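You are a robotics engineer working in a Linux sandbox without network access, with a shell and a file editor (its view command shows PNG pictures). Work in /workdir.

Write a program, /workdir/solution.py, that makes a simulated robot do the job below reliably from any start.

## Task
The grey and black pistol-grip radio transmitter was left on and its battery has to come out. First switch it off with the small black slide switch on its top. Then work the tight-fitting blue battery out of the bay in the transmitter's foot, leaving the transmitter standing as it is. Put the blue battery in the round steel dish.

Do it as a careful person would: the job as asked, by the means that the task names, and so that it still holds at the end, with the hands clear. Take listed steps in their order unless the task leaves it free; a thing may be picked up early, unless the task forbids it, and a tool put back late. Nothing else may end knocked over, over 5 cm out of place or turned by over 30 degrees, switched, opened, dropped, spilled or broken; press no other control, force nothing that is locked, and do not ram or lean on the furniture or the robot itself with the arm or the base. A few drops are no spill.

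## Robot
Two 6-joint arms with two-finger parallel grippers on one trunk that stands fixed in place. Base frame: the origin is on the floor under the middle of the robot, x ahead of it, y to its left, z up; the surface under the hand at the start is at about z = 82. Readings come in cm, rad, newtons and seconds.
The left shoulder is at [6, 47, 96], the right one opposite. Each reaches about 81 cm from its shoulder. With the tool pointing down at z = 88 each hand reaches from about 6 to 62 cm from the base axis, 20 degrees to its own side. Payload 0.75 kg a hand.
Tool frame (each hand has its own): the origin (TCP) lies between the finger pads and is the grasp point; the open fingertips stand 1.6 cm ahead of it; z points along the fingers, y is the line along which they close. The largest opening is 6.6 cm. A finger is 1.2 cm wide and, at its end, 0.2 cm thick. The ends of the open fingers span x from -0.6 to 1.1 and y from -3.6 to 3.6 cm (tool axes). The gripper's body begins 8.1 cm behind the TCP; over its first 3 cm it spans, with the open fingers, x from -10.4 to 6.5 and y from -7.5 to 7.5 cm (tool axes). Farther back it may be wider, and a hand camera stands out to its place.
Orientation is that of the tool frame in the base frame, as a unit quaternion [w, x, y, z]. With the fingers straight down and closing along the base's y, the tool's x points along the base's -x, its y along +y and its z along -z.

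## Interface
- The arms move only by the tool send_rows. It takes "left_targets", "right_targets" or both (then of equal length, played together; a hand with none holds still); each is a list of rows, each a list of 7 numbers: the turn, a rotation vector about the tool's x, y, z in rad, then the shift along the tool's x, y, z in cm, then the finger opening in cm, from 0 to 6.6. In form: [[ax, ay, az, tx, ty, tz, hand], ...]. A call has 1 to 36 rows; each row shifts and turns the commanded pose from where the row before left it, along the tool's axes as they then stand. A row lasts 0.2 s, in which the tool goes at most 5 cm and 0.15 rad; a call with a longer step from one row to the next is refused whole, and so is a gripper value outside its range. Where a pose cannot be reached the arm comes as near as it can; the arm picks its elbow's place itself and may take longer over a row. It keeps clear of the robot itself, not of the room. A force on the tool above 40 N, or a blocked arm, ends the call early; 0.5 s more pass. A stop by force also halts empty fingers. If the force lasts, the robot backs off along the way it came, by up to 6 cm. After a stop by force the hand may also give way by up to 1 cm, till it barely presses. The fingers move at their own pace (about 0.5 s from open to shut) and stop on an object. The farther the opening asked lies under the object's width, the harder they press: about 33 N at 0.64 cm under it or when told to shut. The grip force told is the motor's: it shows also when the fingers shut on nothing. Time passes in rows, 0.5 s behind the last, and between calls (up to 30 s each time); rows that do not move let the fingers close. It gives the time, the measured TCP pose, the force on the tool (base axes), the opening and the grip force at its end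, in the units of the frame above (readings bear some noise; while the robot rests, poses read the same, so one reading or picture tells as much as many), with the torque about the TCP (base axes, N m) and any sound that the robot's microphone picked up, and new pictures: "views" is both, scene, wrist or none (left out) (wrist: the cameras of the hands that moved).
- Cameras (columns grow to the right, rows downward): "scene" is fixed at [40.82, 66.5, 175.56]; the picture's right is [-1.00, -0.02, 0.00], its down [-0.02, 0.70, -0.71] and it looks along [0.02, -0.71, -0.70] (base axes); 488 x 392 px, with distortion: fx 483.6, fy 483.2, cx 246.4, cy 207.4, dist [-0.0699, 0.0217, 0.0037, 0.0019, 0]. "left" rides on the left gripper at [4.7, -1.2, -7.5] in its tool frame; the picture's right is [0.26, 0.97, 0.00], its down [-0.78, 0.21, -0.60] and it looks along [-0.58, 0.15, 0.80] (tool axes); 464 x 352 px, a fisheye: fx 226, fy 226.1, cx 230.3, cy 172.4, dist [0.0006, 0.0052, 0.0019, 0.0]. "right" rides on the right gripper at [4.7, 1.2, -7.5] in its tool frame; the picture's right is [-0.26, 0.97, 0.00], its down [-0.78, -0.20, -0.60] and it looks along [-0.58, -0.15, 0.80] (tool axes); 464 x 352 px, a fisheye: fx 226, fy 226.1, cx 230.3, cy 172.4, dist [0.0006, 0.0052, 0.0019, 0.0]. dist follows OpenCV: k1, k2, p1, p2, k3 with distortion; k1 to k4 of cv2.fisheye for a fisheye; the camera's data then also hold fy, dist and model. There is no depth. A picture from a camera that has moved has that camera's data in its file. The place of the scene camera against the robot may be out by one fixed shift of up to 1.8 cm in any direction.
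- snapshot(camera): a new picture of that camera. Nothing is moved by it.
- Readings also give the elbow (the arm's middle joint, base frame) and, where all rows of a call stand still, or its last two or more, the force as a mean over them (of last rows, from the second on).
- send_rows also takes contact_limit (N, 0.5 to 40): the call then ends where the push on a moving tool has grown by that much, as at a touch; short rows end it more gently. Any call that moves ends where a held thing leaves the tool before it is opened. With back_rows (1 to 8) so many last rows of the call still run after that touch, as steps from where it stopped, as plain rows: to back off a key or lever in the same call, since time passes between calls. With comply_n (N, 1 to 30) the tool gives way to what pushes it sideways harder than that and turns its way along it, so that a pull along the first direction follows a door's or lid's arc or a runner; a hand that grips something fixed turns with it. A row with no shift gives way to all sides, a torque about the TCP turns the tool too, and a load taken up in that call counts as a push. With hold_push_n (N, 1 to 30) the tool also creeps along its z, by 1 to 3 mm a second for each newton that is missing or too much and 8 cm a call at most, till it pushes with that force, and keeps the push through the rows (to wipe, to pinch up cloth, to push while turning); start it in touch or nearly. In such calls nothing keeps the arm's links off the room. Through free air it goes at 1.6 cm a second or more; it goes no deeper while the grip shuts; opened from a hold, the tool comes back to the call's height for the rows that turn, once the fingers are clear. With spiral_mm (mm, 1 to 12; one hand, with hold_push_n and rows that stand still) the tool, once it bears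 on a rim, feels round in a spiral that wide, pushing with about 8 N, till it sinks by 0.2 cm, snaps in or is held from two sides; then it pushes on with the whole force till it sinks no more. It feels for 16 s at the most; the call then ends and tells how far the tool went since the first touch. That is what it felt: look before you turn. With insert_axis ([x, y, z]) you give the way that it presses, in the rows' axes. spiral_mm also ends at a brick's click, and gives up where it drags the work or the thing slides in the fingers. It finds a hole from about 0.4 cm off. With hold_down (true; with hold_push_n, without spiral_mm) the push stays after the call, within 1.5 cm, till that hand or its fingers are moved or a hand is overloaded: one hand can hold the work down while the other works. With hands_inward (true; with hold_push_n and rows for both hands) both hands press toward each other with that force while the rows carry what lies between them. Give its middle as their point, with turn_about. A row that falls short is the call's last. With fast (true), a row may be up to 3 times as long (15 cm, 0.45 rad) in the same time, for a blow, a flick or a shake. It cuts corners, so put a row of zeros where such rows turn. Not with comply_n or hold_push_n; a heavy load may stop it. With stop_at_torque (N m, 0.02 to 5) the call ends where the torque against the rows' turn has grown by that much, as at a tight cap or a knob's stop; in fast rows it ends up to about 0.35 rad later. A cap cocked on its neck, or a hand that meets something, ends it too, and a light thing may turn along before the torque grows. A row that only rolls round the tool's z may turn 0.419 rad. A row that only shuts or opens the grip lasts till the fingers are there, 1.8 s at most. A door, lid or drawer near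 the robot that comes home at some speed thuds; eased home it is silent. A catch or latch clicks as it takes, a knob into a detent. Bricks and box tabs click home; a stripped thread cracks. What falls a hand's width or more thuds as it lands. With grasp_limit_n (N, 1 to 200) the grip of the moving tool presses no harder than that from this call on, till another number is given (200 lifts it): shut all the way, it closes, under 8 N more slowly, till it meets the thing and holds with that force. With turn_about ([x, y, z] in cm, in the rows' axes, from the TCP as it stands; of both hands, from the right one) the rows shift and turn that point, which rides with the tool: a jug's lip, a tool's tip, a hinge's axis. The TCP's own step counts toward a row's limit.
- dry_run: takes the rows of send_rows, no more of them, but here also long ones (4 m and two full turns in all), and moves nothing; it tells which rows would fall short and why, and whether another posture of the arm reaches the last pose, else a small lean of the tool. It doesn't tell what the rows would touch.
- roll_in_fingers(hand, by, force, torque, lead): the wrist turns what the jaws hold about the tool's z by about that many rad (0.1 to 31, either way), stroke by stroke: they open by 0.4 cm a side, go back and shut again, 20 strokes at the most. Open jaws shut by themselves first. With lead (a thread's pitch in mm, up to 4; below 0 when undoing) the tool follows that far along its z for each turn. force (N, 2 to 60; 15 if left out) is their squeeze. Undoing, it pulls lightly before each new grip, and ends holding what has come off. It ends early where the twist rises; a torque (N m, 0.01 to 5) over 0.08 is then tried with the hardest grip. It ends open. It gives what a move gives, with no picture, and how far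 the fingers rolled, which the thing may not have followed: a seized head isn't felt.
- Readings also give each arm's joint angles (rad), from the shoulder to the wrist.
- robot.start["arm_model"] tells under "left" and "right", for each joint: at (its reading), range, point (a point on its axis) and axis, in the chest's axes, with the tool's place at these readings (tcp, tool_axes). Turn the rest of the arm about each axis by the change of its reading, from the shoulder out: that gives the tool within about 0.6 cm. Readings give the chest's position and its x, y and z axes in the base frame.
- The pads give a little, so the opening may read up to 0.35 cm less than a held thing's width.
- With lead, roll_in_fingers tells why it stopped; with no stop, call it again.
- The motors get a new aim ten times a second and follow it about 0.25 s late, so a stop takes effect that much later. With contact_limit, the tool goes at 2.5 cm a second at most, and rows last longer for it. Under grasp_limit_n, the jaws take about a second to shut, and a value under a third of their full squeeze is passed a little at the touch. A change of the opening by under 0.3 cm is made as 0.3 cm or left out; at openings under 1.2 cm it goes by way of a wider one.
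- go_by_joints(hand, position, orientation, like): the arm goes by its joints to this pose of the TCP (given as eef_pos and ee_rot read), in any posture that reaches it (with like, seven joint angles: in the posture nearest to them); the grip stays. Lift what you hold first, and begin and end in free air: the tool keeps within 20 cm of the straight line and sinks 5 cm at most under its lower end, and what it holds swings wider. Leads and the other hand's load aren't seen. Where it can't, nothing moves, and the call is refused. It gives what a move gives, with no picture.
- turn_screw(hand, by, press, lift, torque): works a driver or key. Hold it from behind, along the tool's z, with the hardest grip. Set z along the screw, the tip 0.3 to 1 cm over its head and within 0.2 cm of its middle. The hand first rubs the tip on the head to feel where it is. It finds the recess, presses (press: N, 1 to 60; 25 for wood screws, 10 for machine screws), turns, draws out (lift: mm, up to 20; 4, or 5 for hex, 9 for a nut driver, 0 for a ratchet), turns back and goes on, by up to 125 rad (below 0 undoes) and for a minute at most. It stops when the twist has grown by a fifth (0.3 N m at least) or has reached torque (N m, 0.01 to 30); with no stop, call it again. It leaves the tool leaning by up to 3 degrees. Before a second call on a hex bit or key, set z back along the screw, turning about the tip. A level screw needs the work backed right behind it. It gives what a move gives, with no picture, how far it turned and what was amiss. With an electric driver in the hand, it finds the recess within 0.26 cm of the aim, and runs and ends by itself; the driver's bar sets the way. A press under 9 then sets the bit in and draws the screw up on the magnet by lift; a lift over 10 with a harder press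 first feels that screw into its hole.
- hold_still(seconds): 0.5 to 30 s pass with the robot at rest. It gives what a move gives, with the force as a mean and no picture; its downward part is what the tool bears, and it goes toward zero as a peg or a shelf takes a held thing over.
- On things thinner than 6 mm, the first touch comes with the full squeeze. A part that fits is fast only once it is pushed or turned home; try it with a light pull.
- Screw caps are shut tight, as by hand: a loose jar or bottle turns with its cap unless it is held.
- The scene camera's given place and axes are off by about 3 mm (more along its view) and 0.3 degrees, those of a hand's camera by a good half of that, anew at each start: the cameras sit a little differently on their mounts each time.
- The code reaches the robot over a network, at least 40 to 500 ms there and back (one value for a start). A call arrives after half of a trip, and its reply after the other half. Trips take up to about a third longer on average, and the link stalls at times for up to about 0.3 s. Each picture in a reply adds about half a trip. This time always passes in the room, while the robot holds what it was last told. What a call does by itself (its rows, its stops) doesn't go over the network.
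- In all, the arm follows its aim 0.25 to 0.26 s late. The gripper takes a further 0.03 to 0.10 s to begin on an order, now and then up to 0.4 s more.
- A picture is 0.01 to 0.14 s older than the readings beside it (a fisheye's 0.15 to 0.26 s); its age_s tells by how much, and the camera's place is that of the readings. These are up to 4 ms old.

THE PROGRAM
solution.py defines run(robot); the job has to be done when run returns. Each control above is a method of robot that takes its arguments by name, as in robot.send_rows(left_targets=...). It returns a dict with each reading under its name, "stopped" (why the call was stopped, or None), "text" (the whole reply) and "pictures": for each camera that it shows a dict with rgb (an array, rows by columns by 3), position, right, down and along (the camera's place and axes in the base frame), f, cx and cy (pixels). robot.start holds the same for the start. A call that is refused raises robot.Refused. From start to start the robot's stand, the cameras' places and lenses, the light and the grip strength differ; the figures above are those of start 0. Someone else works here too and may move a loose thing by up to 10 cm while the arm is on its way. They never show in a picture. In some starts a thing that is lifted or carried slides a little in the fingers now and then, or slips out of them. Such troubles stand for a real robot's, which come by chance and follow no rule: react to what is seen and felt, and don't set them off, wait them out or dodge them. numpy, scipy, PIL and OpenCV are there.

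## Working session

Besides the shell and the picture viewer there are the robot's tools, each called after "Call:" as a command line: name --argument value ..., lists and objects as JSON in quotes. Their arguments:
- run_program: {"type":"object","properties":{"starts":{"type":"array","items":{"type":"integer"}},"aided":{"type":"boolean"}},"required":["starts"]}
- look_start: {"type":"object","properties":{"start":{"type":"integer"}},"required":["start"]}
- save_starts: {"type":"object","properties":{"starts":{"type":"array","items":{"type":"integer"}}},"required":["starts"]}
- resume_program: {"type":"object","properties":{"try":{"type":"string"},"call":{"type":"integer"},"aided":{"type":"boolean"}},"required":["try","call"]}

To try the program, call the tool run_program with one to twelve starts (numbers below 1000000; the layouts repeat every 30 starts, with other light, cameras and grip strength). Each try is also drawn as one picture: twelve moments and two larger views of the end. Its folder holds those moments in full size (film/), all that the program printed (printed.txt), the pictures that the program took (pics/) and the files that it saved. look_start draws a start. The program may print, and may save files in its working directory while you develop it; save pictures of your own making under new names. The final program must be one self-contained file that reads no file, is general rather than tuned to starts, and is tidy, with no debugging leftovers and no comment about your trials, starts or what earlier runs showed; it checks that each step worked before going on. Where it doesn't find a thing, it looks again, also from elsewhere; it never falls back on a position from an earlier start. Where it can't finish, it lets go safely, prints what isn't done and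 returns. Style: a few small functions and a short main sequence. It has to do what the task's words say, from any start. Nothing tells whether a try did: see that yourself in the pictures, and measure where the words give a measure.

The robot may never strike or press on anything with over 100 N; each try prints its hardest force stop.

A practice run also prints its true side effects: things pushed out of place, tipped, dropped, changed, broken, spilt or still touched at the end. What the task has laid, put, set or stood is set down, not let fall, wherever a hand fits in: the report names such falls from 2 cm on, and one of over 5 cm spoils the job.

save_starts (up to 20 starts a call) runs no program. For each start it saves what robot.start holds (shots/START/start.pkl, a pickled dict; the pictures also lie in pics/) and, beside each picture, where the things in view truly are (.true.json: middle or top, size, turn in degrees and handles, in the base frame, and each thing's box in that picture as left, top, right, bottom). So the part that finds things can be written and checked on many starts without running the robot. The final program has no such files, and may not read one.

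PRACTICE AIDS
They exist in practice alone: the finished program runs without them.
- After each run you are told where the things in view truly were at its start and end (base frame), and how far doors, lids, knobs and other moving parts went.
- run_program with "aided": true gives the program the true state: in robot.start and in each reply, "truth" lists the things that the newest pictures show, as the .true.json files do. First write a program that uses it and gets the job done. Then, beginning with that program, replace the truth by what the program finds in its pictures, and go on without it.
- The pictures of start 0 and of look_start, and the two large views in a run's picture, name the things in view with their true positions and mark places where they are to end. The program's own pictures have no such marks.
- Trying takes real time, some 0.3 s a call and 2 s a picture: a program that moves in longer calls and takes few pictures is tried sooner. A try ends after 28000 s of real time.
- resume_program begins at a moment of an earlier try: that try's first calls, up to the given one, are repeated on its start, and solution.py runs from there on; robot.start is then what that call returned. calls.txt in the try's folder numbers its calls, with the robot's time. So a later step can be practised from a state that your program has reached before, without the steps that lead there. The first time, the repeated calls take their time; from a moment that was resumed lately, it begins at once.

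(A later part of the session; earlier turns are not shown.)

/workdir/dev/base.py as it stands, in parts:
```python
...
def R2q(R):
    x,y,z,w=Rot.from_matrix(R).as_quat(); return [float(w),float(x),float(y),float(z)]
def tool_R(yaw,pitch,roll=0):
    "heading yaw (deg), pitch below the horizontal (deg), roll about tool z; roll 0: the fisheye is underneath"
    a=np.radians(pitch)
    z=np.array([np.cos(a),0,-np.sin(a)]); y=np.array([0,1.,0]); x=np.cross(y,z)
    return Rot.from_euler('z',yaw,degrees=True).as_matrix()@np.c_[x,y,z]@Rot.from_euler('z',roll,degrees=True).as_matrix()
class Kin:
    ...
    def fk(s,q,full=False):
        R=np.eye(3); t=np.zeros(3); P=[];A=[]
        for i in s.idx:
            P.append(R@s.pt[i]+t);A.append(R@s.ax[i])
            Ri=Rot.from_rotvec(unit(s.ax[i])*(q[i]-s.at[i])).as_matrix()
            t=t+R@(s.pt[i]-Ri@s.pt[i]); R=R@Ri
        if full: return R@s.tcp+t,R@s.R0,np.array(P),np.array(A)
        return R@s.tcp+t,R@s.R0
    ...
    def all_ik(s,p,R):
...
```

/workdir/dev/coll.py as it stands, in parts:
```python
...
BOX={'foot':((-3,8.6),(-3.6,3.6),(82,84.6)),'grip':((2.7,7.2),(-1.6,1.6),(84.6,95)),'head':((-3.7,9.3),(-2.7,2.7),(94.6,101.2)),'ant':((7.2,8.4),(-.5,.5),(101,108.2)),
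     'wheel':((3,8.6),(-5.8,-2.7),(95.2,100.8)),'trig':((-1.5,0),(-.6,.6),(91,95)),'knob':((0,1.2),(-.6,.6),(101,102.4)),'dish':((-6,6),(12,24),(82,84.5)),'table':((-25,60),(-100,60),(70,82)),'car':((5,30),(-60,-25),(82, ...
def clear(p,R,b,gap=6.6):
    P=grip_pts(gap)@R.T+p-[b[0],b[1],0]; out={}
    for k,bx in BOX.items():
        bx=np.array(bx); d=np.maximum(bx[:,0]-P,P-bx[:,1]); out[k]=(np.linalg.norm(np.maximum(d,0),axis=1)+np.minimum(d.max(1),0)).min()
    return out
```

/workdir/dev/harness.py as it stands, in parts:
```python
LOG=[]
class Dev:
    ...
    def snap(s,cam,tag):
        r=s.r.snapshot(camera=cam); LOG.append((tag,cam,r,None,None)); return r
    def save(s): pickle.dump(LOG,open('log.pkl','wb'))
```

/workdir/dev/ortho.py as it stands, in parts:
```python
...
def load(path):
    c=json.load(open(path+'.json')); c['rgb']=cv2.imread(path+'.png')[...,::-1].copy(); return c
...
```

View /workdir/dev/c.png

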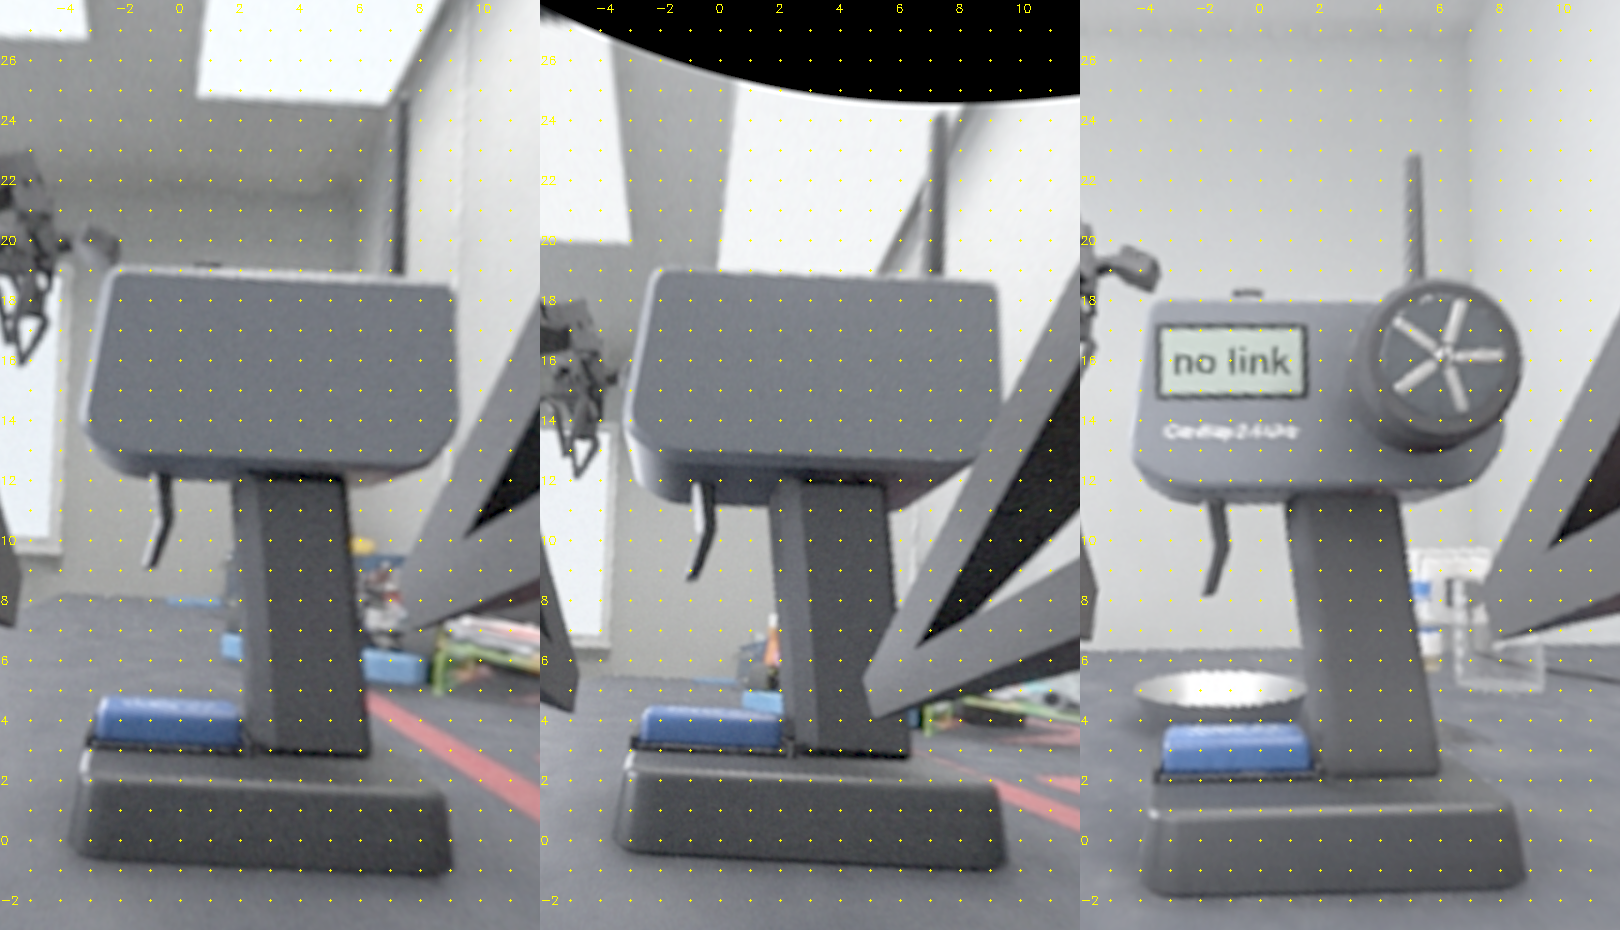

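```bash
cd /workdir; cat > dev/e3.py <<'E'
def run(robot):
    d=Dev(robot)
    T={x['name']:x for x in robot.start['truth']} if isinstance(robot.start['truth'],list) else None
    if T is None: print(robot.start['truth'])
    b=np.array(T['transmitter battery']['centre']); b[2]=82
    q={h:d.K[h].at for h in d.K}
    def go(h,tag,p,a,snap=True):
        nonlocal b
        R=tool_R(*a); p=b+p
        q[h]=min([x for x in d.K[h].all_ik(p,R) if x[5]>0],key=lambda x:np.abs(x-q[h]).sum())
        d.last=robot.go_by_joints(hand=h,position=list(map(float,p)),orientation=R2q(R),like=list(map(float,q[h])))
        LOG.append((tag,h,d.last,p,R))
        if snap:
            robot.hold_still(seconds=0.5); r=d.snap(h,tag)
            t={x['name']:(x['centre'],x.get('yaw')) for x in r['truth']}
            print(tag,d.last['time_s'],t.get('transmitter battery'),t.get('steel parts dish'))
            if 'transmitter battery' in t: b=np.array([*t['transmitter battery'][0][:2],82])
    try:
        go('right','via',[-4,-24,20],(75,25,0),False)
        go('right','hold_far',[2,-14,12],(90,20,0))
        go('right','hold_near',[4.3,-6,9],(90,12,0))
        go('left','via',[-6,22,24],(-65,25,0),False)
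        go('left','sw_far',[-4,12,24],(-75,20,180))
        go('left','sw_near',[-1,3,24],(-70,25,180))
        go('left','via',[-6,16,26],(-70,25,180),False)
        go('left','via',[-16,14,22],(0,30,0),False)
        go('left','bat_far',[-12,1,10],(0,28,0))
        go('left','bat_near',[-6,1,6],(0,25,0))
        go('left','via',[-12,8,10],(0,35,0),False)
        go('left','dish_far',[-10,18,10],(0,45,0))
        go('left','dish_near',[-1,18,7],(0,40,0))
        d.snap('scene','end')
    finally: d.save()
E
cat dev/base.py dev/harness.py dev/e3.py > solution.py
cat > dev/t4.py <<'E'
import sys; sys.path.insert(0,'dev')
from base import *
exec(open('dev/coll.py').read())
import re
st=pickle.load(open('shots/1/start.pkl','rb'))
for b in ([52.1,-5,82],[47.1,0,82]):
    K={h:Kin(st,h) for h in ('left','right')}; q={h:K[h].at for h in K}
    def go(h,tag,p,a,snap=True):
        sol=[x for x in K[h].all_ik(np.array(b)+p,tool_R(*a)) if x[5]>0]
        if not sol: print(tag,'NONE'); return
        q0=q[h]; q1=q[h]=min(sol,key=lambda x:np.abs(x-q0).sum())
        cs=[clear(*K[h].fk(q0+(q1-q0)*k/15),b) for k in range(16)]
        print(h,tag,q1,'%.1f %s'%min((v,k) for c in cs for k,v in c.items()))
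    for l in open('dev/e3.py'):
        if l.startswith("        go("): exec(l.strip())
E
python3 dev/t4.py
```

```text
right via [ 0.01  0.17  0.    1.89  1.28  1.14 -1.94] 10.8 car
right hold_far [ 0.19  0.66  0.    1.44  1.35  1.24 -2.03] 0.3 car
right hold_near [ 0.32  0.89  0.    1.21  1.54  1.19 -2.06] 0.0 car
left via [ 0.4   0.05  0.    1.91  1.34  0.68 -1.65] 15.0 bottle
left sw_far [0.53 0.31 0.   1.6  1.42 0.73 1.45] 8.7 head
left sw_near [0.69 0.55 0.   1.16 0.98 0.59 2.01] 3.4 head
left via [0.51 0.14 0.   1.72 1.23 0.68 1.65] 3.6 head
left via [ 1.25  0.2   0.    1.71 -1.14  1.13  1.73] 10.7 head
left bat_far [ 1.26  0.8   0.    1.15 -1.19  1.13  1.79] 7.0 head
left bat_near [ 1.16  0.96  0.    1.02 -1.28  1.05  1.81] 2.6 foot
left via [ 1.19  0.57  0.    1.51 -1.14  0.99  1.82] 2.6 foot
left dish_far [ 1.    0.33  0.    1.82 -1.    0.79  1.66] 6.7 dish
left dish_near [ 0.85  0.54  0.    1.63 -1.17  0.68  1.7 ] 2.6 dish
right via [ 0.17  0.04  0.    2.07  1.37  1.   -1.95] 10.8 car
right hold_far [ 0.32  0.56  0.    1.63  1.45  1.12 -2.11] 0.3 car
right hold_near [ 0.44  0.8   0.    1.38  1.65  1.09 -2.16] 0.0 car
left via [ 0.3  -0.15  0.    2.14  1.36  0.75 -1.72] 15.0 bottle
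left sw_far [0.48 0.1  0.   1.89 1.5  0.77 1.31] 8.7 head
left sw_near [0.67 0.3  0.   1.56 1.19 0.53 1.75] 3.4 head
left via [ 0.45 -0.07  0.    1.98  1.29  0.72  1.55] 3.6 head
left via [ 1.34  0.01  0.    1.97 -1.15  1.18  1.83] 10.8 head
left bat_far [ 1.33  0.61  0.    1.52 -1.25  1.13  1.99] 7.0 head
left bat_near [ 1.22  0.74  0.    1.45 -1.39  1.04  2.07] 2.6 foot
left via [ 1.26  0.39  0.    1.82 -1.19  0.99  2.  ] 2.6 foot
left dish_far [ 1.04  0.14  0.    2.1  -1.07  0.77  1.81] 6.7 dish
left dish_near [ 0.86  0.35  0.    1.96 -1.33  0.64  1.92] 2.6 dish
```

```bash
cd /workdir; sed -i "s/'car':((5,30),(-60,-25),(82,91))/'car':((11,30),(-60,-25),(82,91)),'car2':((4,30),(-60,-34),(82,89))/" dev/coll.py; python3 dev/t4.py | head -3
```

```text
right via [ 0.01  0.17  0.    1.89  1.28  1.14 -1.94] 12.3 car2
right hold_far [ 0.19  0.66  0.    1.44  1.35  1.24 -2.03] 4.0 car
right hold_near [ 0.32  0.89  0.    1.21  1.54  1.19 -2.06] 2.7 grip
```

Call:
run_program --starts '[0,2,3,4,5,6,7,8,9,10,11,12]' --aided true

```text
start 0: the program ran to its end; ended at 45 s after 30 calls; force stops 0; side effects: none; picture: runs/006_start0/film.png
truly, at the start (base frame, cm): transmitter switch middle [52.7, -5.0, 101.8], slid to 1.2 (shut 0.0, open 1.2); radio transmitter middle [54.9, -5.0, 95.1], turned 0.0 degrees; transmitter battery middle [52.1, -5.0, 85.3], turned 0.0 degrees; steel parts dish middle [52.0, 13.0, 83.2], turned -90.0 degrees; lid middle [67.0, 42.0, 98.3], turned -90.0 degrees; front foam wheel middle [61.6, -42.7, 85.0], turned -57.0 degrees; front left steering knuckle middle [62.4, -42.2, 85.0], turned to -0.0 degrees (shut -18.0, open 18.0)
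truly, at the end (base frame, cm): transmitter switch middle [52.7, -5.0, 101.8], slid to 1.2 (shut 0.0, open 1.2); radio transmitter middle [54.9, -5.0, 95.1], turned 0.0 degrees; transmitter battery middle [52.1, -5.0, 85.3], turned 0.0 degrees; steel parts dish middle [46.6, 8.6, 83.2], turned -92.0 degrees; transmitter brake trigger middle [51.4, -5.0, 92.8], turned to -0.0 degrees (shut 0.0, open 22.0); transmitter steering wheel middle [58.0, -9.3, 98.0], turned to -0.0 degrees (shut -35.0, open 35.0); receiver battery middle [79.0, 0.0, 82.7], turned -70.0 degrees; small cross wrench middle [77.5, -28.4, 86.2], turned -137.0 degrees; lab beaker middle [76.0, 24.0, 86.7], turned -90.0 degrees; receiver battery middle [79.5, 7.5, 82.7], turned -105.0 degrees; front right steering knuckle middle [74.3, -34.4, 85.0], turned to -0.0 degrees (shut -18.0, open 18.0); front foam wheel middle [75.1, -33.9, 85.0], turned -57.0 degrees; front right suspension arm middle [72.5, -36.4, 84.1], turned to -0.0 degrees (shut 0.0, open 4.0); lid middle [73.0, 34.0, 90.3], turned -90.0 degrees; shock oil bottle middle [73.0, 34.0, 86.4], turned -90.0 degrees; large cross wrench middle [81.5, -29.6, 86.2], turned -142.0 degrees
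truly, parts that move: transmitter switch slides from 0 (shut) to 12 (open) mm: 12 at the start, 12 to 12 on the way, 12 at the end; front left steering knuckle turns from -18 (shut) to 18 (open) degrees: -0 at the start, -0 to -0 on the way, -0 at the end; transmitter steering wheel turns from -35 (shut) to 35 (open) degrees: -0 at the start, -0 to -0 on the way, -0 at the end; front left suspension arm turns from 0 (shut) to 4 (open) degrees: -0 at the start, -0 to -0 on the way, -0 at the end; front right suspension arm turns from 0 (shut) to 4 (open) degrees: -0 at the start, -0 to -0 on the way, -0 at the end; front belt pulley turns from 0 (shut) to 360 (open) degrees: 1.4 at the start, 1.4 to 1.4 on the way, 1.4 at the end; tank lid turns from 0 (shut) to 85 (open) degrees: -0 at the start, -0 to -0 on the way, -0 at the end; transmitter brake trigger turns from 0 (shut) to 22 (open) degrees: -0 at the start, -0 to -0 on the way, -0 at the end
hold_far 4.6 ([52.1, -5.0, 85.3], 0.0) ([52.0, 13.0, 83.2], -90.0)
hold_near 8.2 ([52.1, -5.0, 85.3], 0.0) ([52.0, 13.0, 83.2], -90.0)
sw_far 16.6 ([52.1, -5.0, 85.3], 0.0) ([52.0, 13.0, 83.2], -90.0)
sw_near 20.4 ([52.1, -5.0, 85.3], 0.0) ([52.0, 13.0, 83.2], -90.0)
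bat_far 30.3 ([52.1, -5.0, 85.3], 0.0) ([52.0, 13.0, 83.2], -90.0)
bat_near 33.6 ([52.1, -5.0, 85.3], 0.0) ([52.0, 13.0, 83.2], -90.0)
dish_far 39.0 ([52.1, -5.0, 85.3], 0.0) ([46.6, 8.6, 83.2], -92.0)
dish_near 42.5 ([52.1, -5.0, 85.3], 0.0) ([46.6, 8.6, 83.2], -92.0)

start 2: the program ran to its end; ended at 47 s after 30 calls; force stops 0; side effects: none; picture: runs/006_start2/film.png
truly, at the start (base frame, cm): transmitter switch middle [47.7, -5.0, 101.8], slid to 1.2 (shut 0.0, open 1.2); radio transmitter middle [49.9, -5.0, 95.1], turned 0.0 degrees; transmitter battery middle [47.1, -5.0, 85.3], turned 0.0 degrees; steel parts dish middle [47.0, 13.0, 83.2], turned -90.0 degrees; lid middle [62.0, 42.0, 98.3], turned -90.0 degrees; front foam wheel middle [56.6, -42.7, 85.0], turned -57.0 degrees; front left steering knuckle middle [57.4, -42.2, 85.0], turned to -0.0 degrees (shut -18.0, open 18.0); fuel bottle middle [62.0, 42.0, 90.4], turned -90.0 degrees; front left suspension arm middle [60.2, -41.1, 84.1], turned to -0.0 degrees (shut 0.0, open 4.0); exhaust coupler middle [60.5, -48.5, 83.3], turned -90.0 degrees; front belt pulley middle [62.1, -46.3, 84.2], turned to 1.4 degrees (shut 0.0, open 360.0)
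truly, at the end (base frame, cm): transmitter switch middle [47.7, -5.0, 101.8], slid to 1.2 (shut 0.0, open 1.2); radio transmitter middle [49.9, -5.0, 95.1], turned 0.0 degrees; transmitter battery middle [47.1, -5.0, 85.3], turned 0.0 degrees; steel parts dish middle [52.4, 6.4, 83.2], turned -88.0 degrees; transmitter brake trigger middle [46.4, -5.0, 92.8], turned to -0.0 degrees (shut 0.0, open 22.0); transmitter steering wheel middle [53.0, -9.3, 98.0], turned to -0.0 degrees (shut -35.0, open 35.0); receiver battery middle [74.0, 0.0, 82.7], turned -70.0 degrees; lab beaker middle [71.0, 24.0, 86.7], turned -90.0 degrees; small cross wrench middle [72.5, -28.4, 86.2], turned -137.0 degrees; receiver battery middle [74.5, 7.5, 82.7], turned -105.0 degrees; lid middle [68.0, 34.0, 90.3], turned -90.0 degrees; shock oil bottle middle [68.0, 34.0, 86.4], turned -90.0 degrees; front right steering knuckle middle [69.3, -34.4, 85.0], turned to -0.0 degrees (shut -18.0, open 18.0); front foam wheel middle [70.1, -33.9, 85.0], turned -57.0 degrees; front right suspension arm middle [67.5, -36.4, 84.1], turned to -0.0 degrees (shut 0.0, open 4.0); front left suspension arm middle [60.2, -41.1, 84.1], turned to -0.0 degrees (shut 0.0, open 4.0)
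truly, parts that move: transmitter switch slides from 0 (shut) to 12 (open) mm: 12 at the start, 12 to 12 on the way, 12 at the end; front left steering knuckle turns from -18 (shut) to 18 (open) degrees: -0 at the start, -0 to -0 on the way, -0 at the end; front left suspension arm turns from 0 (shut) to 4 (open) degrees: -0 at the start, -0 to -0 on the way, -0 at the end; front belt pulley turns from 0 (shut) to 360 (open) degrees: 1.4 at the start, 1.4 to 1.4 on the way, 1.4 at the end; transmitter steering wheel turns from -35 (shut) to 35 (open) degrees: -0 at the start, -0 to -0 on the way, -0 at the end; transmitter brake trigger turns from 0 (shut) to 22 (open) degrees: -0 at the start, -0 to -0 on the way, -0 at the end; front right suspension arm turns from 0 (shut) to 4 (open) degrees: -0 at the start, -0 to -0 on the way, -0 at the end; front right steering knuckle turns from -18 (shut) to 18 (open) degrees: -0 at the start, -0 to -0 on the way, -0 at the end
hold_far 4.7 ([47.1, -5.0, 85.3], 0.0) ([47.0, 13.0, 83.2], -90.0)
hold_near 8.4 ([47.1, -5.0, 85.3], 0.0) ([47.0, 13.0, 83.2], -90.0)
sw_far 17.1 ([47.1, -5.0, 85.3], 0.0) ([47.0, 13.0, 83.2], -90.0)
sw_near 21.1 ([47.1, -5.0, 85.3], 0.0) ([47.0, 13.0, 83.2], -90.0)
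bat_far 31.1 ([47.1, -5.0, 85.3], 0.0) ([47.0, 13.0, 83.2], -90.0)
bat_near 34.5 ([47.1, -5.0, 85.3], 0.0) ([47.0, 13.0, 83.2], -90.0)
dish_far 40.2 ([47.1, -5.0, 85.3], 0.0) ([47.0, 13.0, 83.2], -90.0)
dish_near 43.8 ([47.1, -5.0, 85.3], 0.0) ([52.4, 6.4, 83.2], -88.0)

start 3: the program ran to its end; ended at 38 s after 30 calls; force stops 0; side effects: none; picture: runs/006_start3/film.png
truly, at the start (base frame, cm): transmitter switch middle [52.7, -5.0, 101.8], slid to 1.2 (shut 0.0, open 1.2); radio transmitter middle [54.9, -5.0, 95.1], turned 0.0 degrees; transmitter battery middle [52.1, -5.0, 85.3], turned 0.0 degrees; steel parts dish middle [52.0, 13.0, 83.2], turned -90.0 degrees; lid middle [67.0, 42.0, 98.3], turned -90.0 degrees; front foam wheel middle [61.6, -42.7, 85.0], turned -57.0 degrees
truly, at the end (base frame, cm): transmitter switch middle [52.7, -5.0, 101.8], slid to 1.2 (shut 0.0, open 1.2); radio transmitter middle [54.9, -5.0, 95.1], turned 0.0 degrees; transmitter battery middle [52.1, -5.0, 85.3], turned 0.0 degrees; steel parts dish middle [52.0, 13.0, 83.2], turned -90.0 degrees; transmitter steering wheel middle [58.0, -9.3, 98.0], turned to -0.0 degrees (shut -35.0, open 35.0); transmitter brake trigger middle [51.4, -5.0, 92.8], turned to -0.0 degrees (shut 0.0, open 22.0); receiver battery middle [79.0, 0.0, 82.7], turned -70.0 degrees; small cross wrench middle [77.5, -28.4, 86.2], turned -137.0 degrees; lab beaker middle [76.0, 24.0, 86.7], turned -90.0 degrees; front right steering knuckle middle [74.3, -34.4, 85.0], turned to -0.0 degrees (shut -18.0, open 18.0); front foam wheel middle [75.1, -33.9, 85.0], turned -57.0 degrees; front right suspension arm middle [72.5, -36.4, 84.1], turned to -0.0 degrees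 (shut 0.0, open 4.0); receiver battery middle [79.5, 7.5, 82.7], turned -105.0 degrees; large cross wrench middle [81.5, -29.6, 86.2], turned -142.0 degrees; front left suspension arm middle [65.2, -41.1, 84.1], turned to -0.0 degrees (shut 0.0, open 4.0); front left steering knuckle middle [62.4, -42.2, 85.0], turned to -0.0 degrees (shut -18.0, open 18.0)
truly, parts that move: transmitter switch slides from 0 (shut) to 12 (open) mm: 12 at the start, 12 to 12 on the way, 12 at the end; transmitter steering wheel turns from -35 (shut) to 35 (open) degrees: -0 at the start, -0 to -0 on the way, -0 at the end; front left steering knuckle turns from -18 (shut) to 18 (open) degrees: -0 at the start, -0 to -0 on the way, -0 at the end; transmitter brake trigger turns from 0 (shut) to 22 (open) degrees: -0 at the start, -0 to -0 on the way, -0 at the end; front left suspension arm turns from 0 (shut) to 4 (open) degrees: -0 at the start, -0 to -0 on the way, -0 at the end; front right suspension arm turns from 0 (shut) to 4 (open) degrees: -0 at the start, -0 to -0 on the way, -0 at the end; front belt pulley turns from 0 (shut) to 360 (open) degrees: 1.4 at the start, 1.4 to 1.4 on the way, 1.4 at the end; tank lid turns from 0 (shut) to 85 (open) degrees: -0 at the start, -0 to -0 on the way, -0 at the end
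hold_far 4.2 ([52.1, -5.0, 85.3], 0.0) ([52.0, 13.0, 83.2], -90.0)
hold_near 7.2 ([52.1, -5.0, 85.3], 0.0) ([52.0, 13.0, 83.2], -90.0)
sw_far 14.7 ([52.1, -5.0, 85.3], 0.0) ([52.0, 13.0, 83.2], -90.0)
sw_near 17.8 ([52.1, -5.0, 85.3], 0.0) ([52.0, 13.0, 83.2], -90.0)
bat_far 26.6 ([52.1, -5.0, 85.3], 0.0) ([52.0, 13.0, 83.2], -90.0)
bat_near 29.2 ([52.1, -5.0, 85.3], 0.0) ([52.0, 13.0, 83.2], -90.0)
dish_far 33.8 ([52.1, -5.0, 85.3], 0.0) ([52.0, 13.0, 83.2], -90.0)
dish_near 36.5 ([52.1, -5.0, 85.3], 0.0) ([52.0, 13.0, 83.2], -90.0)

start 4: the program ran to its end; ended at 34 s after 30 calls; force stops 0; side effects: none; picture: runs/006_start4/film.png
truly, at the start (base frame, cm): transmitter switch middle [47.7, 0.0, 101.8], slid to 1.2 (shut 0.0, open 1.2); radio transmitter middle [49.9, 0.0, 95.1], turned 0.0 degrees; transmitter battery middle [47.1, 0.0, 85.3], turned 0.0 degrees; steel parts dish middle [47.0, 18.0, 83.2], turned -90.0 degrees; lid middle [62.0, 47.0, 98.3], turned -90.0 degrees; front foam wheel middle [56.6, -37.7, 85.0], turned -57.0 degrees; fuel bottle middle [62.0, 47.0, 90.4], turned -90.0 degrees; exhaust coupler middle [60.5, -43.5, 83.3], turned -90.0 degrees
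truly, at the end (base frame, cm): transmitter switch middle [47.7, 0.0, 101.8], slid to 1.2 (shut 0.0, open 1.2); radio transmitter middle [49.9, 0.0, 95.1], turned 0.0 degrees; transmitter battery middle [47.1, 0.0, 85.3], turned 0.0 degrees; steel parts dish middle [47.0, 18.0, 83.2], turned -90.0 degrees; transmitter steering wheel middle [53.0, -4.3, 98.0], turned to -0.0 degrees (shut -35.0, open 35.0); transmitter brake trigger middle [46.4, 0.0, 92.8], turned to -0.0 degrees (shut 0.0, open 22.0); receiver battery middle [74.0, 5.0, 82.7], turned -70.0 degrees; lab beaker middle [71.0, 29.0, 86.7], turned -90.0 degrees; small cross wrench middle [72.5, -23.4, 86.2], turned -137.0 degrees; lid middle [68.0, 39.0, 90.3], turned -90.0 degrees; shock oil bottle middle [68.0, 39.0, 86.4], turned -90.0 degrees; receiver battery middle [74.5, 12.5, 82.7], turned -105.0 degrees; front foam wheel middle [70.1, -28.9, 85.0], turned -57.0 degrees; large cross wrench middle [76.5, -24.6, 86.2], turned -142.0 degrees; fuel bottle middle [62.0, 47.0, 90.4], turned -90.0 degrees; front foam wheel middle [56.6, -37.7, 85.0], turned -57.0 degrees
truly, parts that move: transmitter switch slides from 0 (shut) to 12 (open) mm: 12 at the start, 12 to 12 on the way, 12 at the end; transmitter steering wheel turns from -35 (shut) to 35 (open) degrees: -0 at the start, -0 to -0 on the way, -0 at the end; transmitter brake trigger turns from 0 (shut) to 22 (open) degrees: -0 at the start, -0 to -0 on the way, -0 at the end; front left suspension arm turns from 0 (shut) to 4 (open) degrees: -0 at the start, -0 to -0 on the way, -0 at the end; front right suspension arm turns from 0 (shut) to 4 (open) degrees: -0 at the start, -0 to -0 on the way, -0 at the end; front belt pulley turns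 from 0 (shut) to 360 (open) degrees: 1.4 at the start, 1.4 to 1.4 on the way, 1.4 at the end; tank lid turns from 0 (shut) to 85 (open) degrees: -0 at the start, -0 to -0 on the way, -0 at the end; front right steering knuckle turns from -18 (shut) to 18 (open) degrees: -0 at the start, -0 to -0 on the way, -0 at the end
hold_far 4.2 ([47.1, 0.0, 85.3], 0.0) ([47.0, 18.0, 83.2], -90.0)
hold_near 6.6 ([47.1, 0.0, 85.3], 0.0) ([47.0, 18.0, 83.2], -90.0)
sw_far 13.6 ([47.1, 0.0, 85.3], 0.0) ([47.0, 18.0, 83.2], -90.0)
sw_near 16.2 ([47.1, 0.0, 85.3], 0.0) ([47.0, 18.0, 83.2], -90.0)
bat_far 24.4 ([47.1, 0.0, 85.3], 0.0) ([47.0, 18.0, 83.2], -90.0)
bat_near 26.7 ([47.1, 0.0, 85.3], 0.0) ([47.0, 18.0, 83.2], -90.0)
dish_far 30.6 ([47.1, 0.0, 85.3], 0.0) ([47.0, 18.0, 83.2], -90.0)
dish_near 33.0 ([47.1, 0.0, 85.3], 0.0) ([47.0, 18.0, 83.2], -90.0)

start 5: the program ran to its end; ended at 40 s after 30 calls; force stops 0; side effects: none; picture: runs/006_start5/film.png
truly, at the start (base frame, cm): transmitter switch middle [47.7, -5.0, 101.8], slid to 1.2 (shut 0.0, open 1.2); radio transmitter middle [49.9, -5.0, 95.1], turned 0.0 degrees; transmitter battery middle [47.1, -5.0, 85.3], turned 0.0 degrees; steel parts dish middle [47.0, 13.0, 83.2], turned -90.0 degrees; lid middle [62.0, 42.0, 98.3], turned -90.0 degrees; front foam wheel middle [56.6, -42.7, 85.0], turned -57.0 degrees; front left steering knuckle middle [57.4, -42.2, 85.0], turned to -0.0 degrees (shut -18.0, open 18.0); fuel bottle middle [62.0, 42.0, 90.4], turned -90.0 degrees; front left suspension arm middle [60.2, -41.1, 84.1], turned to -0.0 degrees (shut 0.0, open 4.0); exhaust coupler middle [60.5, -48.5, 83.3], turned -90.0 degrees
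truly, at the end (base frame, cm): transmitter switch middle [47.7, -5.0, 101.8], slid to 1.2 (shut 0.0, open 1.2); radio transmitter middle [49.9, -5.0, 95.1], turned 0.0 degrees; transmitter battery middle [47.1, -5.0, 85.3], turned 0.0 degrees; steel parts dish middle [47.0, 13.0, 83.2], turned -90.0 degrees; transmitter brake trigger middle [46.4, -5.0, 92.8], turned to -0.0 degrees (shut 0.0, open 22.0); transmitter steering wheel middle [53.0, -9.3, 98.0], turned to -0.0 degrees (shut -35.0, open 35.0); receiver battery middle [74.0, 0.0, 82.7], turned -70.0 degrees; lab beaker middle [71.0, 24.0, 86.7], turned -90.0 degrees; small cross wrench middle [72.5, -28.4, 86.2], turned -137.0 degrees; receiver battery middle [74.5, 7.5, 82.7], turned -105.0 degrees; front right steering knuckle middle [69.3, -34.4, 85.0], turned to -0.0 degrees (shut -18.0, open 18.0); front foam wheel middle [70.1, -33.9, 85.0], turned -57.0 degrees; front right suspension arm middle [67.5, -36.4, 84.1], turned to -0.0 degrees (shut 0.0, open 4.0); lid middle [68.0, 34.0, 90.3], turned -90.0 degrees; shock oil bottle middle [68.0, 34.0, 86.4], turned -90.0 degrees; front left suspension arm middle [60.2, -41.1, 84.1], turned to -0.0 degrees (shut 0.0, open 4.0)
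truly, parts that move: transmitter switch slides from 0 (shut) to 12 (open) mm: 12 at the start, 12 to 12 on the way, 12 at the end; front left steering knuckle turns from -18 (shut) to 18 (open) degrees: -0 at the start, -0 to -0 on the way, -0 at the end; front left suspension arm turns from 0 (shut) to 4 (open) degrees: -0 at the start, -0 to -0 on the way, -0 at the end; transmitter steering wheel turns from -35 (shut) to 35 (open) degrees: -0 at the start, -0 to -0 on the way, -0 at the end; transmitter brake trigger turns from 0 (shut) to 22 (open) degrees: -0 at the start, -0 to -0 on the way, -0 at the end; front belt pulley turns from 0 (shut) to 360 (open) degrees: 1.4 at the start, 1.4 to 1.4 on the way, 1.4 at the end; front right suspension arm turns from 0 (shut) to 4 (open) degrees: -0 at the start, -0 to -0 on the way, -0 at the end; front right steering knuckle turns from -18 (shut) to 18 (open) degrees: -0 at the start, -0 to -0 on the way, -0 at the end
hold_far 4.4 ([47.1, -5.0, 85.3], 0.0) ([47.0, 13.0, 83.2], -90.0)
hold_near 7.4 ([47.1, -5.0, 85.3], 0.0) ([47.0, 13.0, 83.2], -90.0)
sw_far 15.2 ([47.1, -5.0, 85.3], 0.0) ([47.0, 13.0, 83.2], -90.0)
sw_near 18.5 ([47.1, -5.0, 85.3], 0.0) ([47.0, 13.0, 83.2], -90.0)
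bat_far 27.6 ([47.1, -5.0, 85.3], 0.0) ([47.0, 13.0, 83.2], -90.0)
bat_near 30.4 ([47.1, -5.0, 85.3], 0.0) ([47.0, 13.0, 83.2], -90.0)
dish_far 35.3 ([47.1, -5.0, 85.3], 0.0) ([47.0, 13.0, 83.2], -90.0)
dish_near 38.3 ([47.1, -5.0, 85.3], 0.0) ([47.0, 13.0, 83.2], -90.0)

start 6: the program ran to its end; ended at 42 s after 30 calls; force stops 0; side effects: none; picture: runs/006_start6/film.png
truly, at the start (base frame, cm): transmitter switch middle [52.7, -5.0, 101.8], slid to 1.2 (shut 0.0, open 1.2); radio transmitter middle [54.9, -5.0, 95.1], turned 0.0 degrees; transmitter battery middle [52.1, -5.0, 85.3], turned 0.0 degrees; steel parts dish middle [52.0, 13.0, 83.2], turned -90.0 degrees; lid middle [67.0, 42.0, 98.3], turned -90.0 degrees; front foam wheel middle [61.6, -42.7, 85.0], turned -57.0 degrees; front left steering knuckle middle [62.4, -42.2, 85.0], turned to -0.0 degrees (shut -18.0, open 18.0)
truly, at the end (base frame, cm): transmitter switch middle [52.7, -5.0, 101.8], slid to 1.2 (shut 0.0, open 1.2); radio transmitter middle [54.9, -5.0, 95.1], turned 0.0 degrees; transmitter battery middle [52.1, -5.0, 85.3], turned 0.0 degrees; steel parts dish middle [52.0, 13.0, 83.2], turned -90.0 degrees; transmitter brake trigger middle [51.4, -5.0, 92.8], turned to -0.0 degrees (shut 0.0, open 22.0); transmitter steering wheel middle [58.0, -9.3, 98.0], turned to -0.0 degrees (shut -35.0, open 35.0); receiver battery middle [79.0, 0.0, 82.7], turned -70.0 degrees; small cross wrench middle [77.5, -28.4, 86.2], turned -137.0 degrees; lab beaker middle [76.0, 24.0, 86.7], turned -90.0 degrees; receiver battery middle [79.5, 7.5, 82.7], turned -105.0 degrees; front right steering knuckle middle [74.3, -34.4, 85.0], turned to -0.0 degrees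 (shut -18.0, open 18.0); front foam wheel middle [75.1, -33.9, 85.0], turned -57.0 degrees; front right suspension arm middle [72.5, -36.4, 84.1], turned to -0.0 degrees (shut 0.0, open 4.0); lid middle [73.0, 34.0, 90.3], turned -90.0 degrees; shock oil bottle middle [73.0, 34.0, 86.4], turned -90.0 degrees; front left suspension arm middle [65.2, -41.1, 84.1], turned to -0.0 degrees (shut 0.0, open 4.0)
truly, parts that move: transmitter switch slides from 0 (shut) to 12 (open) mm: 12 at the start, 12 to 12 on the way, 12 at the end; front left steering knuckle turns from -18 (shut) to 18 (open) degrees: -0 at the start, -0 to -0 on the way, -0 at the end; transmitter steering wheel turns from -35 (shut) to 35 (open) degrees: -0 at the start, -0 to -0 on the way, -0 at the end; front left suspension arm turns from 0 (shut) to 4 (open) degrees: -0 at the start, -0 to -0 on the way, -0 at the end; front right suspension arm turns from 0 (shut) to 4 (open) degrees: -0 at the start, -0 to -0 on the way, -0 at the end; front belt pulley turns from 0 (shut) to 360 (open) degrees: 1.4 at the start, 1.4 to 1.4 on the way, 1.4 at the end; front right steering knuckle turns from -18 (shut) to 18 (open) degrees: -0 at the start, -0 to -0 on the way, -0 at the end; tank lid turns from 0 (shut) to 85 (open) degrees: -0 at the start, -0 to -0 on the way, -0 at the end
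hold_far 4.4 ([52.1, -5.0, 85.3], 0.0) ([52.0, 13.0, 83.2], -90.0)
hold_near 7.7 ([52.1, -5.0, 85.3], 0.0) ([52.0, 13.0, 83.2], -90.0)
sw_far 15.8 ([52.1, -5.0, 85.3], 0.0) ([52.0, 13.0, 83.2], -90.0)
sw_near 19.4 ([52.1, -5.0, 85.3], 0.0) ([52.0, 13.0, 83.2], -90.0)
bat_far 28.8 ([52.1, -5.0, 85.3], 0.0) ([52.0, 13.0, 83.2], -90.0)
bat_near 31.9 ([52.1, -5.0, 85.3], 0.0) ([52.0, 13.0, 83.2], -90.0)
dish_far 37.0 ([52.1, -5.0, 85.3], 0.0) ([52.0, 13.0, 83.2], -90.0)
dish_near 40.1 ([52.1, -5.0, 85.3], 0.0) ([52.0, 13.0, 83.2], -90.0)

start 7: the program ran to its end; ended at 34 s after 30 calls; force stops 0; side effects: none; picture: runs/006_start7/film.png
truly, at the start (base frame, cm): transmitter switch middle [47.7, 0.0, 101.8], slid to 1.2 (shut 0.0, open 1.2); radio transmitter middle [49.9, 0.0, 95.1], turned 0.0 degrees; transmitter battery middle [47.1, 0.0, 85.3], turned 0.0 degrees; steel parts dish middle [47.0, 18.0, 83.2], turned -90.0 degrees; lid middle [62.0, 47.0, 98.3], turned -90.0 degrees; front foam wheel middle [56.6, -37.7, 85.0], turned -57.0 degrees; fuel bottle middle [62.0, 47.0, 90.4], turned -90.0 degrees; front left steering knuckle middle [57.4, -37.2, 85.0], turned to -0.0 degrees (shut -18.0, open 18.0); exhaust coupler middle [60.5, -43.5, 83.3], turned -90.0 degrees
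truly, at the end (base frame, cm): transmitter switch middle [47.7, 0.0, 101.8], slid to 1.2 (shut 0.0, open 1.2); radio transmitter middle [49.9, 0.0, 95.1], turned 0.0 degrees; transmitter battery middle [47.1, 0.0, 85.3], turned 0.0 degrees; steel parts dish middle [47.0, 18.0, 83.2], turned -90.0 degrees; transmitter steering wheel middle [53.0, -4.3, 98.0], turned to -0.0 degrees (shut -35.0, open 35.0); receiver battery middle [74.0, 5.0, 82.7], turned -70.0 degrees; small cross wrench middle [72.5, -23.4, 86.2], turned -137.0 degrees; lab beaker middle [71.0, 29.0, 86.7], turned -90.0 degrees; front foam wheel middle [70.1, -28.9, 85.0], turned -57.0 degrees; front right suspension arm middle [67.5, -31.4, 84.1], turned to -0.0 degrees (shut 0.0, open 4.0); lid middle [68.0, 39.0, 90.3], turned -90.0 degrees; shock oil bottle middle [68.0, 39.0, 86.4], turned -90.0 degrees; receiver battery middle [74.5, 12.5, 82.7], turned -105.0 degrees; large cross wrench middle [76.5, -24.6, 86.2], turned -142.0 degrees; front left suspension arm middle [60.2, -36.1, 84.1], turned to -0.0 degrees (shut 0.0, open 4.0); front left steering knuckle middle [57.4, -37.2, 85.0], turned to -0.0 degrees (shut -18.0, open 18.0)
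truly, parts that move: transmitter switch slides from 0 (shut) to 12 (open) mm: 12 at the start, 12 to 12 on the way, 12 at the end; front left steering knuckle turns from -18 (shut) to 18 (open) degrees: -0 at the start, -0 to -0 on the way, -0 at the end; transmitter steering wheel turns from -35 (shut) to 35 (open) degrees: -0 at the start, -0 to -0 on the way, -0 at the end; transmitter brake trigger turns from 0 (shut) to 22 (open) degrees: -0 at the start, -0 to -0 on the way, -0 at the end; front left suspension arm turns from 0 (shut) to 4 (open) degrees: -0 at the start, -0 to -0 on the way, -0 at the end; front belt pulley turns from 0 (shut) to 360 (open) degrees: 1.4 at the start, 1.4 to 1.4 on the way, 1.4 at the end; front right suspension arm turns from 0 (shut) to 4 (open) degrees: -0 at the start, -0 to -0 on the way, -0 at the end; front right steering knuckle turns from -18 (shut) to 18 (open) degrees: -0 at the start, -0 to -0 on the way, -0 at the end
hold_far 4.2 ([47.1, 0.0, 85.3], 0.0) ([47.0, 18.0, 83.2], -90.0)
hold_near 6.7 ([47.1, 0.0, 85.3], 0.0) ([47.0, 18.0, 83.2], -90.0)
sw_far 13.7 ([47.1, 0.0, 85.3], 0.0) ([47.0, 18.0, 83.2], -90.0)
sw_near 16.2 ([47.1, 0.0, 85.3], 0.0) ([47.0, 18.0, 83.2], -90.0)
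bat_far 24.3 ([47.1, 0.0, 85.3], 0.0) ([47.0, 18.0, 83.2], -90.0)
bat_near 26.6 ([47.1, 0.0, 85.3], 0.0) ([47.0, 18.0, 83.2], -90.0)
dish_far 30.4 ([47.1, 0.0, 85.3], 0.0) ([47.0, 18.0, 83.2], -90.0)
dish_near 32.8 ([47.1, 0.0, 85.3], 0.0) ([47.0, 18.0, 83.2], -90.0)

start 8: the program ran to its end; ended at 36 s after 30 calls; force stops 0; side effects: none; picture: runs/006_start8/film.png
truly, at the start (base frame, cm): transmitter switch middle [47.7, -5.0, 101.8], slid to 1.2 (shut 0.0, open 1.2); radio transmitter middle [49.9, -5.0, 95.1], turned 0.0 degrees; transmitter battery middle [47.1, -5.0, 85.3], turned 0.0 degrees; steel parts dish middle [47.0, 13.0, 83.2], turned -90.0 degrees; lid middle [62.0, 42.0, 98.3], turned -90.0 degrees; front foam wheel middle [56.6, -42.7, 85.0], turned -57.0 degrees; front left steering knuckle middle [57.4, -42.2, 85.0], turned to -0.0 degrees (shut -18.0, open 18.0); fuel bottle middle [62.0, 42.0, 90.4], turned -90.0 degrees; front left suspension arm middle [60.2, -41.1, 84.1], turned to -0.0 degrees (shut 0.0, open 4.0); exhaust coupler middle [60.5, -48.5, 83.3], turned -90.0 degrees
truly, at the end (base frame, cm): transmitter switch middle [47.7, -5.0, 101.8], slid to 1.2 (shut 0.0, open 1.2); radio transmitter middle [49.9, -5.0, 95.1], turned 0.0 degrees; transmitter battery middle [47.1, -5.0, 85.3], turned 0.0 degrees; steel parts dish middle [47.0, 13.0, 83.2], turned -90.0 degrees; transmitter steering wheel middle [53.0, -9.3, 98.0], turned to -0.0 degrees (shut -35.0, open 35.0); transmitter brake trigger middle [46.4, -5.0, 92.8], turned to -0.0 degrees (shut 0.0, open 22.0); receiver battery middle [74.0, 0.0, 82.7], turned -70.0 degrees; small cross wrench middle [72.5, -28.4, 86.2], turned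 -137.0 degrees; lab beaker middle [71.0, 24.0, 86.7], turned -90.0 degrees; front right steering knuckle middle [69.3, -34.4, 85.0], turned to -0.0 degrees (shut -18.0, open 18.0); front foam wheel middle [70.1, -33.9, 85.0], turned -57.0 degrees; receiver battery middle [74.5, 7.5, 82.7], turned -105.0 degrees; front right suspension arm middle [67.5, -36.4, 84.1], turned to -0.0 degrees (shut 0.0, open 4.0); lid middle [68.0, 34.0, 90.3], turned -90.0 degrees; shock oil bottle middle [68.0, 34.0, 86.4], turned -90.0 degrees; large cross wrench middle [76.5, -29.6, 86.2], turned -142.0 degrees
truly, parts that move: transmitter switch slides from 0 (shut) to 12 (open) mm: 12 at the start, 12 to 12 on the way, 12 at the end; front left steering knuckle turns from -18 (shut) to 18 (open) degrees: -0 at the start, -0 to -0 on the way, -0 at the end; front left suspension arm turns from 0 (shut) to 4 (open) degrees: -0 at the start, -0 to -0 on the way, -0 at the end; transmitter steering wheel turns from -35 (shut) to 35 (open) degrees: -0 at the start, -0 to -0 on the way, -0 at the end; transmitter brake trigger turns from 0 (shut) to 22 (open) degrees: -0 at the start, -0 to -0 on the way, -0 at the end; front right suspension arm turns from 0 (shut) to 4 (open) degrees: -0 at the start, -0 to -0 on the way, -0 at the end; front belt pulley turns from 0 (shut) to 360 (open) degrees: 1.4 at the start, 1.4 to 1.4 on the way, 1.4 at the end; tank lid turns from 0 (shut) to 85 (open) degrees: -0 at the start, -0 to -0 on the way, -0 at the end
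hold_far 4.2 ([47.1, -5.0, 85.3], 0.0) ([47.0, 13.0, 83.2], -90.0)
hold_near 6.8 ([47.1, -5.0, 85.3], 0.0) ([47.0, 13.0, 83.2], -90.0)
sw_far 14.0 ([47.1, -5.0, 85.3], 0.0) ([47.0, 13.0, 83.2], -90.0)
sw_near 16.9 ([47.1, -5.0, 85.3], 0.0) ([47.0, 13.0, 83.2], -90.0)
bat_far 25.2 ([47.1, -5.0, 85.3], 0.0) ([47.0, 13.0, 83.2], -90.0)
bat_near 27.7 ([47.1, -5.0, 85.3], 0.0) ([47.0, 13.0, 83.2], -90.0)
dish_far 31.8 ([47.1, -5.0, 85.3], 0.0) ([47.0, 13.0, 83.2], -90.0)
dish_near 34.3 ([47.1, -5.0, 85.3], 0.0) ([47.0, 13.0, 83.2], -90.0)

start 9: the program ran to its end; ended at 48 s after 30 calls; force stops 0; side effects: none; picture: runs/006_start9/film.png
truly, at the start (base frame, cm): transmitter switch middle [52.7, -5.0, 101.8], slid to 1.2 (shut 0.0, open 1.2); radio transmitter middle [54.9, -5.0, 95.1], turned 0.0 degrees; transmitter battery middle [52.1, -5.0, 85.3], turned 0.0 degrees; steel parts dish middle [52.0, 13.0, 83.2], turned -90.0 degrees; lid middle [67.0, 42.0, 98.3], turned -90.0 degrees; front foam wheel middle [61.6, -42.7, 85.0], turned -57.0 degrees; front left steering knuckle middle [62.4, -42.2, 85.0], turned to -0.0 degrees (shut -18.0, open 18.0)
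truly, at the end (base frame, cm): transmitter switch middle [52.7, -5.0, 101.8], slid to 1.2 (shut 0.0, open 1.2); radio transmitter middle [54.9, -5.0, 95.1], turned 0.0 degrees; transmitter battery middle [52.1, -5.0, 85.3], turned 0.0 degrees; steel parts dish middle [52.0, 13.0, 83.2], turned -90.0 degrees; transmitter brake trigger middle [51.4, -5.0, 92.8], turned to -0.0 degrees (shut 0.0, open 22.0); transmitter steering wheel middle [58.0, -9.3, 98.0], turned to -0.0 degrees (shut -35.0, open 35.0); lab beaker middle [76.0, 24.0, 86.7], turned -90.0 degrees; receiver battery middle [79.0, 0.0, 82.7], turned -70.0 degrees; small cross wrench middle [77.5, -28.4, 86.2], turned -137.0 degrees; shock oil bottle middle [73.0, 34.0, 86.4], turned -90.0 degrees; lid middle [73.0, 34.0, 90.3], turned -90.0 degrees; receiver battery middle [79.5, 7.5, 82.7], turned -105.0 degrees; front foam wheel middle [75.1, -33.9, 85.0], turned -57.0 degrees; fuel bottle middle [67.0, 42.0, 90.4], turned -90.0 degrees; front right suspension arm middle [72.5, -36.4, 84.1], turned to -0.0 degrees (shut 0.0, open 4.0); large cross wrench middle [81.5, -29.6, 86.2], turned -142.0 degrees
truly, parts that move: transmitter switch slides from 0 (shut) to 12 (open) mm: 12 at the start, 12 to 12 on the way, 12 at the end; front left steering knuckle turns from -18 (shut) to 18 (open) degrees: -0 at the start, -0 to -0 on the way, -0 at the end; transmitter steering wheel turns from -35 (shut) to 35 (open) degrees: -0 at the start, -0 to -0 on the way, -0 at the end; transmitter brake trigger turns from 0 (shut) to 22 (open) degrees: -0 at the start, -0 to -0 on the way, -0 at the end; front left suspension arm turns from 0 (shut) to 4 (open) degrees: -0 at the start, -0 to -0 on the way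, -0 at the end; front right suspension arm turns from 0 (shut) to 4 (open) degrees: -0 at the start, -0 to -0 on the way, -0 at the end; front belt pulley turns from 0 (shut) to 360 (open) degrees: 1.4 at the start, 1.4 to 1.4 on the way, 1.4 at the end; tank lid turns from 0 (shut) to 85 (open) degrees: -0 at the start, -0 to -0 on the way, -0 at the end
hold_far 4.8 ([52.1, -5.0, 85.3], 0.0) ([52.0, 13.0, 83.2], -90.0)
hold_near 8.5 ([52.1, -5.0, 85.3], 0.0) ([52.0, 13.0, 83.2], -90.0)
sw_far 17.4 ([52.1, -5.0, 85.3], 0.0) ([52.0, 13.0, 83.2], -90.0)
sw_near 21.5 ([52.1, -5.0, 85.3], 0.0) ([52.0, 13.0, 83.2], -90.0)
bat_far 31.9 ([52.1, -5.0, 85.3], 0.0) ([52.0, 13.0, 83.2], -90.0)
bat_near 35.5 ([52.1, -5.0, 85.3], 0.0) ([52.0, 13.0, 83.2], -90.0)
dish_far 41.2 ([52.1, -5.0, 85.3], 0.0) ([52.0, 13.0, 83.2], -90.0)
dish_near 44.9 ([52.1, -5.0, 85.3], 0.0) ([52.0, 13.0, 83.2], -90.0)

start 10: the program ran to its end; ended at 38 s after 30 calls; force stops 0; side effects: none; picture: runs/006_start10/film.png
truly, at the start (base frame, cm): transmitter switch middle [47.7, 0.0, 101.8], slid to 1.2 (shut 0.0, open 1.2); radio transmitter middle [49.9, 0.0, 95.1], turned 0.0 degrees; transmitter battery middle [47.1, 0.0, 85.3], turned 0.0 degrees; steel parts dish middle [47.0, 18.0, 83.2], turned -90.0 degrees; lid middle [62.0, 47.0, 98.3], turned -90.0 degrees; front foam wheel middle [56.6, -37.7, 85.0], turned -57.0 degrees; fuel bottle middle [62.0, 47.0, 90.4], turned -90.0 degrees; front left steering knuckle middle [57.4, -37.2, 85.0], turned to -0.0 degrees (shut -18.0, open 18.0); exhaust coupler middle [60.5, -43.5, 83.3], turned -90.0 degrees
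truly, at the end (base frame, cm): transmitter switch middle [47.7, 0.0, 101.8], slid to 1.2 (shut 0.0, open 1.2); radio transmitter middle [49.9, 0.0, 95.1], turned 0.0 degrees; transmitter battery middle [47.1, 0.0, 85.3], turned 0.0 degrees; steel parts dish middle [47.0, 18.0, 83.2], turned -90.0 degrees; transmitter steering wheel middle [53.0, -4.3, 98.0], turned to -0.0 degrees (shut -35.0, open 35.0); transmitter brake trigger middle [46.4, 0.0, 92.8], turned to -0.0 degrees (shut 0.0, open 22.0); receiver battery middle [74.0, 5.0, 82.7], turned -70.0 degrees; small cross wrench middle [72.5, -23.4, 86.2], turned -137.0 degrees; lab beaker middle [71.0, 29.0, 86.7], turned -90.0 degrees; front foam wheel middle [70.1, -28.9, 85.0], turned -57.0 degrees; receiver battery middle [74.5, 12.5, 82.7], turned -105.0 degrees; front right suspension arm middle [67.5, -31.4, 84.1], turned to -0.0 degrees (shut 0.0, open 4.0); lid middle [68.0, 39.0, 90.3], turned -90.0 degrees; large cross wrench middle [76.5, -24.6, 86.2], turned -142.0 degrees; shock oil bottle middle [68.0, 39.0, 86.4], turned -90.0 degrees; front left suspension arm middle [60.2, -36.1, 84.1], turned to -0.0 degrees (shut 0.0, open 4.0)
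truly, parts that move: transmitter switch slides from 0 (shut) to 12 (open) mm: 12 at the start, 12 to 12 on the way, 12 at the end; front left steering knuckle turns from -18 (shut) to 18 (open) degrees: -0 at the start, -0 to -0 on the way, -0 at the end; transmitter steering wheel turns from -35 (shut) to 35 (open) degrees: -0 at the start, -0 to -0 on the way, -0 at the end; transmitter brake trigger turns from 0 (shut) to 22 (open) degrees: -0 at the start, -0 to -0 on the way, -0 at the end; front left suspension arm turns from 0 (shut) to 4 (open) degrees: -0 at the start, -0 to -0 on the way, -0 at the end; front right suspension arm turns from 0 (shut) to 4 (open) degrees: -0 at the start, -0 to -0 on the way, -0 at the end; front belt pulley turns from 0 (shut) to 360 (open) degrees: 1.4 at the start, 1.4 to 1.4 on the way, 1.4 at the end; front right steering knuckle turns from -18 (shut) to 18 (open) degrees: -0 at the start, -0 to -0 on the way, -0 at the end
hold_far 4.7 ([47.1, 0.0, 85.3], 0.0) ([47.0, 18.0, 83.2], -90.0)
hold_near 7.5 ([47.1, 0.0, 85.3], 0.0) ([47.0, 18.0, 83.2], -90.0)
sw_far 15.0 ([47.1, 0.0, 85.3], 0.0) ([47.0, 18.0, 83.2], -90.0)
sw_near 17.9 ([47.1, 0.0, 85.3], 0.0) ([47.0, 18.0, 83.2], -90.0)
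bat_far 26.6 ([47.1, 0.0, 85.3], 0.0) ([47.0, 18.0, 83.2], -90.0)
bat_near 29.3 ([47.1, 0.0, 85.3], 0.0) ([47.0, 18.0, 83.2], -90.0)
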